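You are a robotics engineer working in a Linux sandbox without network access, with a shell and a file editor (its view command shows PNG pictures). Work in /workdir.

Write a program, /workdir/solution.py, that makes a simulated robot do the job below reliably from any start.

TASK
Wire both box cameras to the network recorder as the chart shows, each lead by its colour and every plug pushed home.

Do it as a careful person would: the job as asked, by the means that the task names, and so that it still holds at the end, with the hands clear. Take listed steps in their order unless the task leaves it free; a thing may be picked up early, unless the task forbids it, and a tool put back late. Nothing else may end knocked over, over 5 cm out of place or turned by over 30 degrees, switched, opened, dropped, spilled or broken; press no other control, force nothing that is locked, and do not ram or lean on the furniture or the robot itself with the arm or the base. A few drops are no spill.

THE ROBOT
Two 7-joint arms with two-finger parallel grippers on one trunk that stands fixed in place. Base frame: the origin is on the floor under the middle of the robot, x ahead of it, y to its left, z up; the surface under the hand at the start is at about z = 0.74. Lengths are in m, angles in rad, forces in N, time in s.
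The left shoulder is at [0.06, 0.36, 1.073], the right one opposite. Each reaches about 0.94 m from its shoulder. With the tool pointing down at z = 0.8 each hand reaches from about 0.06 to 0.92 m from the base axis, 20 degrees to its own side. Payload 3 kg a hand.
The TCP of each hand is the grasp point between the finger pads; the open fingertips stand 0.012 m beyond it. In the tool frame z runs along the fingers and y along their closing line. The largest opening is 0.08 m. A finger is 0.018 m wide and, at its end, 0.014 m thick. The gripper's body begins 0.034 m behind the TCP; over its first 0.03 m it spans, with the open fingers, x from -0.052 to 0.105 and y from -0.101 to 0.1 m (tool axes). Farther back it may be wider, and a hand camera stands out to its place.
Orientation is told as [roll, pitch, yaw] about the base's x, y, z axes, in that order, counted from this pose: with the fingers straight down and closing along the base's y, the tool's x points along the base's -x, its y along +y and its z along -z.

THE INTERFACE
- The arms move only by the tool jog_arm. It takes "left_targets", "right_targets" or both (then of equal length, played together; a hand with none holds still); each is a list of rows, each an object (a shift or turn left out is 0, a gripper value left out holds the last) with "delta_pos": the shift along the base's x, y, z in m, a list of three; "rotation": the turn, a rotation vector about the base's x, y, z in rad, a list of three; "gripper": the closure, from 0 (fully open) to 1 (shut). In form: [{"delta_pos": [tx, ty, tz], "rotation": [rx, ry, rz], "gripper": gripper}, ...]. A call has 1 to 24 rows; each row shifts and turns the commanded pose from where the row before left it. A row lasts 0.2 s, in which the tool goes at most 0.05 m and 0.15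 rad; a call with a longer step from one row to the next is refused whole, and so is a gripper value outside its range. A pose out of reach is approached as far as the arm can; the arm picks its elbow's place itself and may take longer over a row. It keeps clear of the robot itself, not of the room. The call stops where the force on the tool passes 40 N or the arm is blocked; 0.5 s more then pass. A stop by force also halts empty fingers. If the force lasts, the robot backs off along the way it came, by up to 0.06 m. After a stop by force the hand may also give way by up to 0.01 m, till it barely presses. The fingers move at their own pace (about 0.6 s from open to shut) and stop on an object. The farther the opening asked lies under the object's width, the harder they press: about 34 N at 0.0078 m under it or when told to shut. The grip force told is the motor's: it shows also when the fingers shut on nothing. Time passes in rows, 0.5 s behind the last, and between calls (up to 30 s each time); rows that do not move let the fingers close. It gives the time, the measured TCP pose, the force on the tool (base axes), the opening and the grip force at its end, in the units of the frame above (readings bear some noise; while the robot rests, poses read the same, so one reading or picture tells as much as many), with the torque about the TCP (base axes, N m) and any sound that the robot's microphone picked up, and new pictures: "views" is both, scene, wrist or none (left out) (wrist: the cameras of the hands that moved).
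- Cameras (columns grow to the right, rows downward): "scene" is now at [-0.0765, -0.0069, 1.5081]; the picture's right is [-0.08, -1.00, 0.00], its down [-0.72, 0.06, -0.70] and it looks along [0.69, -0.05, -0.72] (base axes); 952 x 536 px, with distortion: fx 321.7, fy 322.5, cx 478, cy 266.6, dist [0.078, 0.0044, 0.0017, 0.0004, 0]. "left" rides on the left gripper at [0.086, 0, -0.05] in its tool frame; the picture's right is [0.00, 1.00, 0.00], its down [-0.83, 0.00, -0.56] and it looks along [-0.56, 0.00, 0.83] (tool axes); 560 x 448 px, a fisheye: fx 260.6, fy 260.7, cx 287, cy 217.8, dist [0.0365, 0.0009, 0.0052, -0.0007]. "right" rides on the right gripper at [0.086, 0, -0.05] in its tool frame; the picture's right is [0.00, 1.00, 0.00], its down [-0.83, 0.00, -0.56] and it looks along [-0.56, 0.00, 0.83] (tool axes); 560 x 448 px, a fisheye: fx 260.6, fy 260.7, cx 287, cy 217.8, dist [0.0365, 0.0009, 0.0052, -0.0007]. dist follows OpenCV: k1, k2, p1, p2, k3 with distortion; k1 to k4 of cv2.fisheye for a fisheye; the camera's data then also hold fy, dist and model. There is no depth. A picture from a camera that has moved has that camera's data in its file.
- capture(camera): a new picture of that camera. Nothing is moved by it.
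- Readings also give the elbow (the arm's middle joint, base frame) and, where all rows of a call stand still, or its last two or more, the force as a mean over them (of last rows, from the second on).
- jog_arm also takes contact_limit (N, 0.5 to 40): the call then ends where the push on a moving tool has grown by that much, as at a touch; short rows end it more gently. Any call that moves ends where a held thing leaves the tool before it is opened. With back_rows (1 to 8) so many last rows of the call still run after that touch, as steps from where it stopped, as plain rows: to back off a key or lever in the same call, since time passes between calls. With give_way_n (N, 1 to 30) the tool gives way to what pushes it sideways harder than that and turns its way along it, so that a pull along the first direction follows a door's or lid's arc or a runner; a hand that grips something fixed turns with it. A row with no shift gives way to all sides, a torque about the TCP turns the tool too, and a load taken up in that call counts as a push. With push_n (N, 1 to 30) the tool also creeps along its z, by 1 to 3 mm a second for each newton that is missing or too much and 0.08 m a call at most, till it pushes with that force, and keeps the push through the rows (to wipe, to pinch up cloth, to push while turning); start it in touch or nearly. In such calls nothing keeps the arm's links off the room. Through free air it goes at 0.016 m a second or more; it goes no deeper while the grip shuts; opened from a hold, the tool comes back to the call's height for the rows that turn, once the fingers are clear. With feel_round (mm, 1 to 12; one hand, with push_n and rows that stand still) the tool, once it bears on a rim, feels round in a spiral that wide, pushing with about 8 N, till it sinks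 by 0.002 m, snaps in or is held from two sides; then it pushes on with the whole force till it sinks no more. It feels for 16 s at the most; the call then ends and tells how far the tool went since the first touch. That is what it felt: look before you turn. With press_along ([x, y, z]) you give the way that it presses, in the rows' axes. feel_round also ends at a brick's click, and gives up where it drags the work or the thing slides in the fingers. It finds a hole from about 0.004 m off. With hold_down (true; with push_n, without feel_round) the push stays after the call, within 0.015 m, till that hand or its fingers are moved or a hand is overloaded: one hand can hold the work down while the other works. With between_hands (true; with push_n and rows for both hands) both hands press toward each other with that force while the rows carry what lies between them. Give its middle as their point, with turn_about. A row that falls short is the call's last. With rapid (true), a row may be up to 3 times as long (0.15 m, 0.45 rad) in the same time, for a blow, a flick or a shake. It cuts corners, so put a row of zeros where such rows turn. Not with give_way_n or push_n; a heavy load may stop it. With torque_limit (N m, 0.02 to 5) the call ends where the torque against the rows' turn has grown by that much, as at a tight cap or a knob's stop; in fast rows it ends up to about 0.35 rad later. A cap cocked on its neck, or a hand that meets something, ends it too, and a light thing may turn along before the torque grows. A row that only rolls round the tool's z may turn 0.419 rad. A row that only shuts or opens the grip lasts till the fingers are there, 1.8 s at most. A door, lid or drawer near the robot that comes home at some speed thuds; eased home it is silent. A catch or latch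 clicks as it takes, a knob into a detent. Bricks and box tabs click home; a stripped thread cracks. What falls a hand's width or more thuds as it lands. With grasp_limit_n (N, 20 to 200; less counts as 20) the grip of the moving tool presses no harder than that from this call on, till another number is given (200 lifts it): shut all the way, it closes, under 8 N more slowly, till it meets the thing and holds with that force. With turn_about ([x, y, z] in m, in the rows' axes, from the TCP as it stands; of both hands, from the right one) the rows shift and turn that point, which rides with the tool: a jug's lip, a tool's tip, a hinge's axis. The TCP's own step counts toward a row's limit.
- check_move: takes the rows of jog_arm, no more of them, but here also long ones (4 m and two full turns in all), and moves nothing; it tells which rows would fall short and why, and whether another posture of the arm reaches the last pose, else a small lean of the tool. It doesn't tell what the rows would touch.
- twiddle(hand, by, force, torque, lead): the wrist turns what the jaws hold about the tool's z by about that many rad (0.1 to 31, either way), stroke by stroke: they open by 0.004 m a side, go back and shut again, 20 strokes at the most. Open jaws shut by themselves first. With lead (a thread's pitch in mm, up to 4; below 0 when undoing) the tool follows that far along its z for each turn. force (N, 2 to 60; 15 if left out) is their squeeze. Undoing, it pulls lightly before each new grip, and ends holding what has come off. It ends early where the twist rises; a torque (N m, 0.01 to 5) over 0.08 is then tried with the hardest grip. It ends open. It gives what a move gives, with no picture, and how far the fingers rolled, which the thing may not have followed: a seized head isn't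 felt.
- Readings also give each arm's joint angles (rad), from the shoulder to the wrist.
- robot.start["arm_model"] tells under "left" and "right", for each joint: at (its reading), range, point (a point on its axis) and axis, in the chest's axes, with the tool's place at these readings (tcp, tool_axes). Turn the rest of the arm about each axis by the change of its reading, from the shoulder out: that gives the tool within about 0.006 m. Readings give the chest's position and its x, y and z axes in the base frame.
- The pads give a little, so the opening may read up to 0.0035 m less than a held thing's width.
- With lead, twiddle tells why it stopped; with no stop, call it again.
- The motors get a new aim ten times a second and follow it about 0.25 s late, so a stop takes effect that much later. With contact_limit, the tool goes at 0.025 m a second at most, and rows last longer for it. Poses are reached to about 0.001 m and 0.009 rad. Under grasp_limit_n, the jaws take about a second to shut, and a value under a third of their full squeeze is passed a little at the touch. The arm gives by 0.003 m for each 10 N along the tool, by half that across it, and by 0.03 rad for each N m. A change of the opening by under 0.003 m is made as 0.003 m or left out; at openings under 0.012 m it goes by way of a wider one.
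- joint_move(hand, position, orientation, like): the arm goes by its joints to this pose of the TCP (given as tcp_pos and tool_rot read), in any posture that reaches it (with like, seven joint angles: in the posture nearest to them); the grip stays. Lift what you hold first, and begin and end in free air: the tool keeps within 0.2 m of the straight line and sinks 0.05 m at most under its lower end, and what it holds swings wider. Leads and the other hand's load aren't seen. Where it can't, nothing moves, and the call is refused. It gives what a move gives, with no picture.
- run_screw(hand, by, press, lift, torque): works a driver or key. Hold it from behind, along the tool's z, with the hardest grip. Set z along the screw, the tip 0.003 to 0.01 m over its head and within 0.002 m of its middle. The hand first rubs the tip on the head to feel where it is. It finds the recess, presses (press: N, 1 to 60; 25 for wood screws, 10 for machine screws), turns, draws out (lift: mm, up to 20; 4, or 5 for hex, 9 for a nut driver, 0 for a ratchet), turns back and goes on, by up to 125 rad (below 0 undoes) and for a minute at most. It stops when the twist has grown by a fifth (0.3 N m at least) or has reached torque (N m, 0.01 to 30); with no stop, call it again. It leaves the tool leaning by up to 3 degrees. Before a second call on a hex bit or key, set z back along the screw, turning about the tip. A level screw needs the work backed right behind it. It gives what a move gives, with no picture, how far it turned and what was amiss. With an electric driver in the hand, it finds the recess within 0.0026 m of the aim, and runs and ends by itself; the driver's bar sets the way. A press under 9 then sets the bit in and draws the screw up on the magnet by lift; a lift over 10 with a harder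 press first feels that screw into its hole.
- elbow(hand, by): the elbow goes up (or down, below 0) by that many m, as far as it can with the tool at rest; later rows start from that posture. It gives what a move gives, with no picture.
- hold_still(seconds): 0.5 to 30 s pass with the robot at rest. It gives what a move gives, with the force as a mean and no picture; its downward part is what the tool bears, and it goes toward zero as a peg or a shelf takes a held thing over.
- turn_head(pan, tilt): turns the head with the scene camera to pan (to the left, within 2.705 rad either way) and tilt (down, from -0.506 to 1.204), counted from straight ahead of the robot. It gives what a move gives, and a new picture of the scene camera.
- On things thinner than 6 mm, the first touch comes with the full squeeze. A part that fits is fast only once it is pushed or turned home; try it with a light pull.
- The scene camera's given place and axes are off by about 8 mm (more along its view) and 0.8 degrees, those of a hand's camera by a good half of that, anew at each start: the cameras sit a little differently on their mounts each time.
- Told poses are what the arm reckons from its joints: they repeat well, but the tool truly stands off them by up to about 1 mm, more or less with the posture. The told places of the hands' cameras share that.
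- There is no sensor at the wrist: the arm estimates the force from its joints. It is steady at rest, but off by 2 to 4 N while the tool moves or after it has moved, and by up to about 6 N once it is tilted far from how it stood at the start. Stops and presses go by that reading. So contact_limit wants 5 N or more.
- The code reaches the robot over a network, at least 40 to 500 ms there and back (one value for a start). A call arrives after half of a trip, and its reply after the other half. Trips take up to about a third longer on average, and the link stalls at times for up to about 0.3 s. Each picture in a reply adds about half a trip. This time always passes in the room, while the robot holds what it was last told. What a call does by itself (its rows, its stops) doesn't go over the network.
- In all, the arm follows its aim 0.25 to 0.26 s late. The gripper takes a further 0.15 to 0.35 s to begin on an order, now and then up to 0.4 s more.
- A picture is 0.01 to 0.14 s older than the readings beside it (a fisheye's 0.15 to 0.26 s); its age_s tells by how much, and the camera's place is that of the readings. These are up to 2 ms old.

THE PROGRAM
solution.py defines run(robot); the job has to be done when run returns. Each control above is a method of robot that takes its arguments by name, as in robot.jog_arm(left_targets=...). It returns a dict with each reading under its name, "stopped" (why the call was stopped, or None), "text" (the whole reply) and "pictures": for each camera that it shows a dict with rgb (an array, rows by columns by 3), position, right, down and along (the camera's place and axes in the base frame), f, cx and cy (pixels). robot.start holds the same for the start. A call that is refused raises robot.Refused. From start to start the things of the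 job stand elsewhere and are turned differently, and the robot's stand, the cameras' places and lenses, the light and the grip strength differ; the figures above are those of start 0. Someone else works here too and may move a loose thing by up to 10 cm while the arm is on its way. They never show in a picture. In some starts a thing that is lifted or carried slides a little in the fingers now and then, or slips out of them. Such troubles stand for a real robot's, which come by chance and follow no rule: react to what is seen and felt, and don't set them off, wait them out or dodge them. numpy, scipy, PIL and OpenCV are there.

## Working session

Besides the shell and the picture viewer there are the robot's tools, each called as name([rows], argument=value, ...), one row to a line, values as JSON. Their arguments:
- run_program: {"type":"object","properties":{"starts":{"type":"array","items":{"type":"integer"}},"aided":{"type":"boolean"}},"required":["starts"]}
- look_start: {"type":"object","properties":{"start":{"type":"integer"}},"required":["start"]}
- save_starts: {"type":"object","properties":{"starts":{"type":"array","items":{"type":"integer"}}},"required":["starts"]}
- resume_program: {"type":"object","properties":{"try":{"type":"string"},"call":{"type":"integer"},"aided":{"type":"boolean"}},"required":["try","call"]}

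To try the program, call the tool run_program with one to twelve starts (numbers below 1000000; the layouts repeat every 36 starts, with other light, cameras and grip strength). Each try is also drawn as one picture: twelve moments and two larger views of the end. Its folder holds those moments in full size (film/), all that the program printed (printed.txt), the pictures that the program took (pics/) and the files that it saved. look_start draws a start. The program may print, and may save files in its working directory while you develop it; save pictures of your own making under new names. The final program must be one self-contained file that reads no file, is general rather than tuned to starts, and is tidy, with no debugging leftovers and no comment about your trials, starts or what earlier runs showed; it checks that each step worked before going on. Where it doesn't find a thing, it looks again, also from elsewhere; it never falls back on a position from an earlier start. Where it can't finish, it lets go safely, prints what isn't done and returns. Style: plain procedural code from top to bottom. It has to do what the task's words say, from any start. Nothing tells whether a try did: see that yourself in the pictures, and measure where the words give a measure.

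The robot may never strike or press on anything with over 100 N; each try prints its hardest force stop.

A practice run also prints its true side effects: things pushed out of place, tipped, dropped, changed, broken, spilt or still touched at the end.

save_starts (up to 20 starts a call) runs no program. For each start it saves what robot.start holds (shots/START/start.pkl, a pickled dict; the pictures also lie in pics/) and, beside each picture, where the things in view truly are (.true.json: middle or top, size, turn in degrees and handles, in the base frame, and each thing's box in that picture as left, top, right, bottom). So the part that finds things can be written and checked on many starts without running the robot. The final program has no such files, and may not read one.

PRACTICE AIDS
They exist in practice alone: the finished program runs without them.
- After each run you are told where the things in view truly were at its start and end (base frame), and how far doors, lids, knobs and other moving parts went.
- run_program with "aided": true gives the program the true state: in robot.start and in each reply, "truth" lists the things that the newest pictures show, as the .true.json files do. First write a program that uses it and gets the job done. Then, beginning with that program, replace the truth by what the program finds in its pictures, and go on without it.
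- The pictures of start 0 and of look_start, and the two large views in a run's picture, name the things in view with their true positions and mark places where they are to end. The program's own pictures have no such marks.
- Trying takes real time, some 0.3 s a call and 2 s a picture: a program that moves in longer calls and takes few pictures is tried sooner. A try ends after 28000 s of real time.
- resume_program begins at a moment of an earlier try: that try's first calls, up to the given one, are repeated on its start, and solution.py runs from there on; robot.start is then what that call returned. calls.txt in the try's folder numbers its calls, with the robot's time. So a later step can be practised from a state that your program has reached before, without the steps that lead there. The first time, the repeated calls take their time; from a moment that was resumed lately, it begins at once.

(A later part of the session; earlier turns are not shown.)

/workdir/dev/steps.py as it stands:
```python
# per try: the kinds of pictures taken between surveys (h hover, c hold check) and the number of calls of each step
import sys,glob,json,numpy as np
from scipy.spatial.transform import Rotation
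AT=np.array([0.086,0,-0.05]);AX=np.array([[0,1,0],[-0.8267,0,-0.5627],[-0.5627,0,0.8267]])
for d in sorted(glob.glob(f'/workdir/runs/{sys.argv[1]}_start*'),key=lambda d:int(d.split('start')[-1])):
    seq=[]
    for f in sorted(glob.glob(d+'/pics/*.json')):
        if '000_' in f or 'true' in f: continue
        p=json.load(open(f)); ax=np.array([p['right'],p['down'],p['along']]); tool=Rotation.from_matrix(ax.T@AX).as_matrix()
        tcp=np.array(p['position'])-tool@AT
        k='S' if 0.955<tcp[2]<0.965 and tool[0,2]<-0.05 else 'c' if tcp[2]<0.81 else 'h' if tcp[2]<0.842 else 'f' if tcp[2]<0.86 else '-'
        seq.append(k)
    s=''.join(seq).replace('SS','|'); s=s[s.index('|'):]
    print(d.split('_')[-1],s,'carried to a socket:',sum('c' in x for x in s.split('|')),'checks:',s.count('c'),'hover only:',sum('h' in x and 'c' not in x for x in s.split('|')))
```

run_program(starts=[936020,937442,938897,940329])

```text
start 936020: the program ran to its end; ended at 413 s after 186 calls; force stops 0; side effects: none; picture: runs/043_start936020/film.png
truly, at the start (base frame, m): blue network lead middle [0.578, 0.223, 0.742]; blue network plug middle [0.726, 0.344, 0.746], turned -99.0 degrees; blue network plug middle [0.681, 0.063, 0.746], turned -99.0 degrees; red power lead middle [0.521, 0.069, 0.744]; red power plug middle [0.584, 0.161, 0.747], turned -78.0 degrees; red power plug middle [0.616, 0.007, 0.746], turned -80.0 degrees; yellow network lead middle [0.561, -0.137, 0.742]; yellow network plug middle [0.644, -0.308, 0.746], turned -106.0 degrees; yellow network plug middle [0.724, -0.035, 0.746], turned -105.0 degrees; green power lead middle [0.61, -0.158, 0.743]; green power plug middle [0.662, -0.257, 0.746], turned -109.0 degrees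; green power plug middle [0.712, -0.11, 0.746], turned -109.0 degrees; sensor block middle [0.588, -0.469, 0.75], turned -98.0 degrees; sensor cradle middle [0.678, -0.469, 0.749], turned -80.0 degrees; camera board middle [0.778, -0.474, 0.756], turned -90.0 degrees
truly, at the end (base frame, m): blue network lead middle [0.652, 0.161, 0.754]; blue network plug middle [0.766, 0.332, 0.78], turned -90.0 degrees; blue network plug middle [0.766, -0.013, 0.78], turned -90.0 degrees; red power lead middle [0.685, 0.213, 0.768]; red power plug middle [0.765, 0.29, 0.78], turned -90.0 degrees; red power plug middle [0.765, 0.136, 0.78], turned -90.0 degrees; yellow network lead middle [0.665, -0.112, 0.755]; yellow network plug middle [0.767, -0.31, 0.78], turned -90.0 degrees; yellow network plug middle [0.766, 0.086, 0.78], turned -90.0 degrees; green power lead middle [0.685, -0.191, 0.771]; green power plug middle [0.765, -0.268, 0.78], turned -90.0 degrees; green power plug middle [0.765, -0.114, 0.781], turned -90.0 degrees; sensor block middle [0.588, -0.469, 0.75], turned -98.0 degrees; sensor cradle middle [0.678, -0.469, 0.749], turned -80.0 degrees; camera board middle [0.778, -0.474, 0.756], turned -90.0 degrees; dome base middle [0.64, -0.598, 0.756], turned -65.0 degrees
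Both cameras are wired.

start 937442: the program ran to its end; ended at 380 s after 202 calls; force stops 0; side effects: none; picture: runs/043_start937442/film.png
truly, at the start (base frame, m): blue network lead middle [0.577, 0.188, 0.743]; blue network plug middle [0.693, 0.338, 0.746], turned -85.0 degrees; blue network plug middle [0.718, 0.055, 0.746], turned -89.0 degrees; red power lead middle [0.571, 0.116, 0.743]; red power plug middle [0.66, 0.185, 0.746], turned -96.0 degrees; red power plug middle [0.644, 0.032, 0.746], turned -96.0 degrees; yellow network lead middle [0.577, -0.13, 0.742]; yellow network plug middle [0.66, -0.302, 0.746], turned -106.0 degrees; yellow network plug middle [0.739, -0.028, 0.746], turned -106.0 degrees; green power lead middle [0.583, -0.175, 0.743]; green power plug middle [0.679, -0.233, 0.746], turned -77.0 degrees; green power plug middle [0.644, -0.082, 0.746], turned -77.0 degrees; sensor block middle [0.588, -0.469, 0.75], turned -98.0 degrees; sensor cradle middle [0.678, -0.469, 0.749], turned -80.0 degrees
truly, at the end (base frame, m): blue network lead middle [0.651, 0.16, 0.754]; blue network plug middle [0.767, 0.332, 0.78], turned -90.0 degrees; blue network plug middle [0.767, -0.014, 0.78], turned -90.0 degrees; red power lead middle [0.685, 0.212, 0.767]; red power plug middle [0.765, 0.29, 0.78], turned -90.0 degrees; red power plug middle [0.765, 0.136, 0.78], turned -90.0 degrees; yellow network lead middle [0.665, -0.113, 0.754]; yellow network plug middle [0.766, -0.31, 0.78], turned -90.0 degrees; yellow network plug middle [0.767, 0.086, 0.78], turned -90.0 degrees; green power lead middle [0.685, -0.191, 0.77]; green power plug middle [0.765, -0.268, 0.78], turned -90.0 degrees; green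 power plug middle [0.765, -0.114, 0.78], turned -90.0 degrees; sensor block middle [0.588, -0.469, 0.75], turned -98.0 degrees; sensor cradle middle [0.678, -0.469, 0.749], turned -80.0 degrees; camera board middle [0.778, -0.474, 0.756], turned -90.0 degrees; dome base middle [0.64, -0.598, 0.756], turned -65.0 degrees
Both cameras are wired.

start 938897: the program ran to its end; ended at 385 s after 218 calls; force stops 0; side effects: none; picture: runs/043_start938897/film.png
truly, at the start (base frame, m): blue network lead middle [0.574, 0.226, 0.742]; blue network plug middle [0.7, 0.37, 0.746], turned -89.0 degrees; blue network plug middle [0.703, 0.085, 0.746], turned -89.0 degrees; red power lead middle [0.648, 0.086, 0.744]; red power plug middle [0.731, 0.162, 0.746], turned -91.0 degrees; red power plug middle [0.728, 0.007, 0.746], turned -91.0 degrees; yellow network lead middle [0.613, -0.192, 0.742]; yellow network plug middle [0.749, -0.326, 0.746], turned -86.0 degrees; yellow network plug middle [0.731, -0.042, 0.746], turned -86.0 degrees; green power lead middle [0.613, -0.154, 0.743]; green power plug middle [0.681, -0.243, 0.746], turned -99.0 degrees; green power plug middle [0.705, -0.09, 0.746], turned -99.0 degrees; sensor block middle [0.588, -0.469, 0.75], turned -98.0 degrees; sensor cradle middle [0.678, -0.469, 0.749], turned -80.0 degrees; camera board middle [0.778, -0.474, 0.756], turned -90.0 degrees
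truly, at the end (base frame, m): blue network lead middle [0.652, 0.161, 0.754]; blue network plug middle [0.767, 0.332, 0.78], turned -90.0 degrees; blue network plug middle [0.767, -0.014, 0.78], turned -90.0 degrees; red power lead middle [0.685, 0.213, 0.768]; red power plug middle [0.765, 0.29, 0.78], turned -90.0 degrees; red power plug middle [0.765, 0.136, 0.78], turned -90.0 degrees; yellow network lead middle [0.665, -0.112, 0.755]; yellow network plug middle [0.766, -0.31, 0.78], turned -90.0 degrees; yellow network plug middle [0.767, 0.086, 0.78], turned -90.0 degrees; green power lead middle [0.685, -0.191, 0.769]; green power plug middle [0.765, -0.268, 0.78], turned -90.0 degrees; green power plug middle [0.764, -0.114, 0.781], turned -90.0 degrees; sensor block middle [0.588, -0.469, 0.75], turned -98.0 degrees; sensor cradle middle [0.678, -0.469, 0.749], turned -80.0 degrees; camera board middle [0.778, -0.474, 0.756], turned -90.0 degrees; dome base middle [0.64, -0.598, 0.756], turned -65.0 degrees
Both cameras are wired.

start 940329: the program ran to its end; ended at 330 s after 180 calls; force stops 0; side effects: none; picture: runs/043_start940329/film.png
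truly, at the start (base frame, m): blue network lead middle [0.601, 0.189, 0.742]; blue network plug middle [0.725, 0.334, 0.746], turned -89.0 degrees; blue network plug middle [0.731, 0.05, 0.746], turned -89.0 degrees; red power lead middle [0.605, 0.174, 0.743]; red power plug middle [0.682, 0.255, 0.746], turned -87.0 degrees; red power plug middle [0.689, 0.101, 0.746], turned -87.0 degrees; yellow network lead middle [0.572, -0.153, 0.742]; yellow network plug middle [0.685, -0.308, 0.746], turned -100.0 degrees; yellow network plug middle [0.715, -0.024, 0.746], turned -93.0 degrees; green power lead middle [0.551, -0.176, 0.745]; green power plug middle [0.64, -0.236, 0.746], turned -79.0 degrees; green power plug middle [0.622, -0.09, 0.746], turned -82.0 degrees; sensor block middle [0.588, -0.469, 0.75], turned -98.0 degrees; sensor cradle middle [0.678, -0.469, 0.749], turned -80.0 degrees
truly, at the end (base frame, m): blue network lead middle [0.652, 0.161, 0.754]; blue network plug middle [0.767, 0.332, 0.78], turned -90.0 degrees; blue network plug middle [0.767, -0.014, 0.78], turned -90.0 degrees; red power lead middle [0.685, 0.213, 0.769]; red power plug middle [0.765, 0.29, 0.78], turned -90.0 degrees; red power plug middle [0.765, 0.136, 0.78], turned -90.0 degrees; yellow network lead middle [0.665, -0.112, 0.755]; yellow network plug middle [0.766, -0.31, 0.78], turned -90.0 degrees; yellow network plug middle [0.767, 0.086, 0.78], turned -90.0 degrees; green power lead middle [0.685, -0.191, 0.769]; green power plug middle [0.765, -0.268, 0.78], turned -90.0 degrees; green power plug middle [0.765, -0.114, 0.78], turned -90.0 degrees; sensor block middle [0.588, -0.469, 0.75], turned -98.0 degrees; sensor cradle middle [0.678, -0.469, 0.749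], turned -80.0 degrees; camera board middle [0.778, -0.474, 0.756], turned -90.0 degrees; dome base middle [0.64, -0.598, 0.756], turned -65.0 degrees
Both cameras are wired.
```

```bash
cd /workdir; python3 dev/steps.py 043; cmp solution.py dev/final_038.py && echo final
```

```text
start936020 |hc|hc|hc|hc|hc|hc|h|hc|hc|fff carried to a socket: 8 checks: 8 hover only: 1
start937442 |hc|hc|h|h|hc|hc|hc|hc|hc|hc|fff carried to a socket: 8 checks: 8 hover only: 2
start938897 |hc|hc|hc|||hc|hc||hc|h|hc|hc|fff carried to a socket: 8 checks: 8 hover only: 1
start940329 |hc|hc|hc|hc|hc|hc|h|hc|hc|fff carried to a socket: 8 checks: 8 hover only: 1
final
```

View /workdir/runs/043_start940329/film.png

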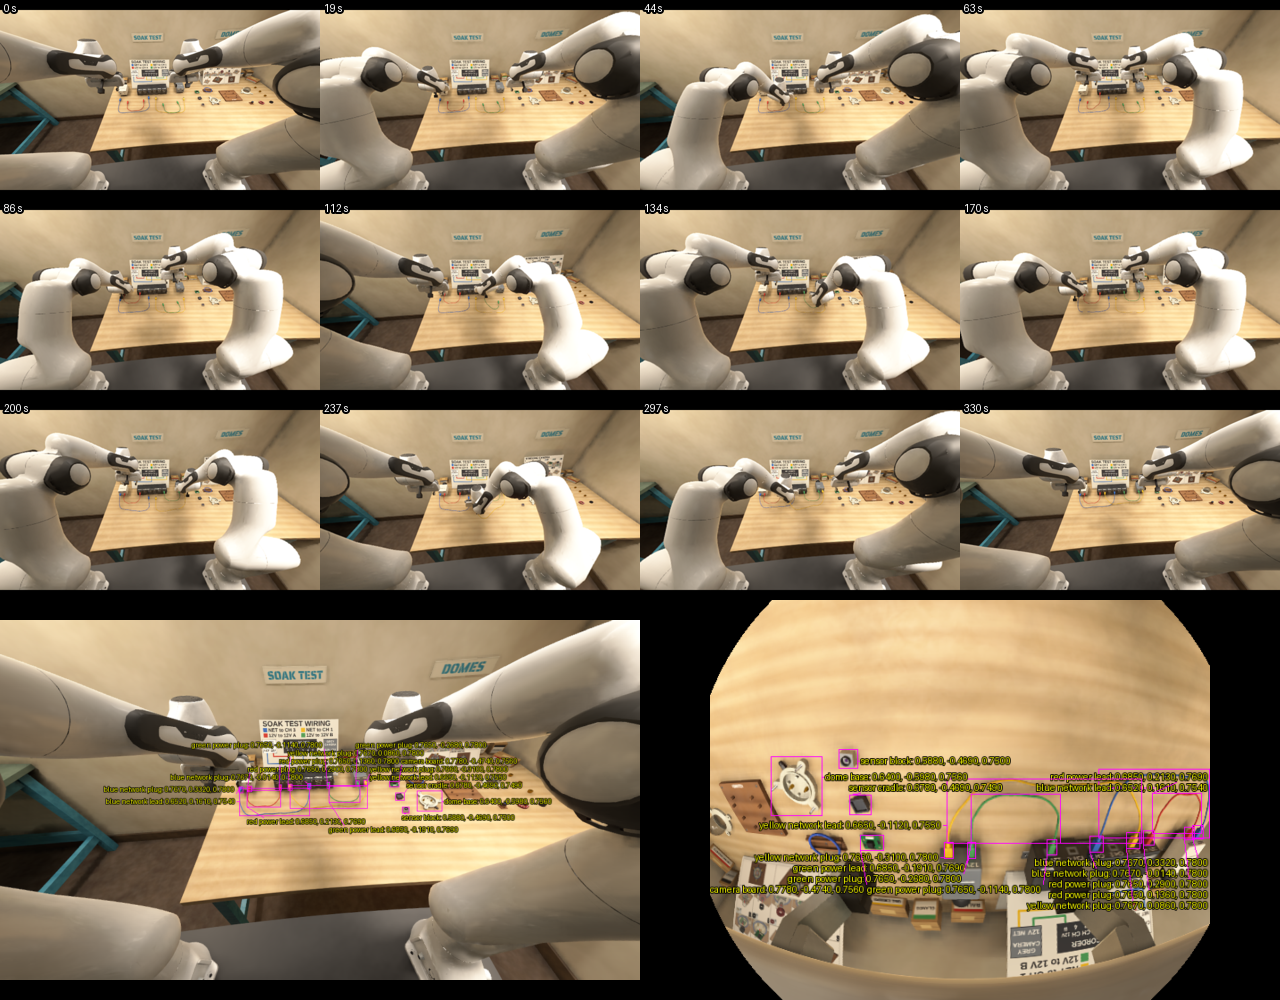

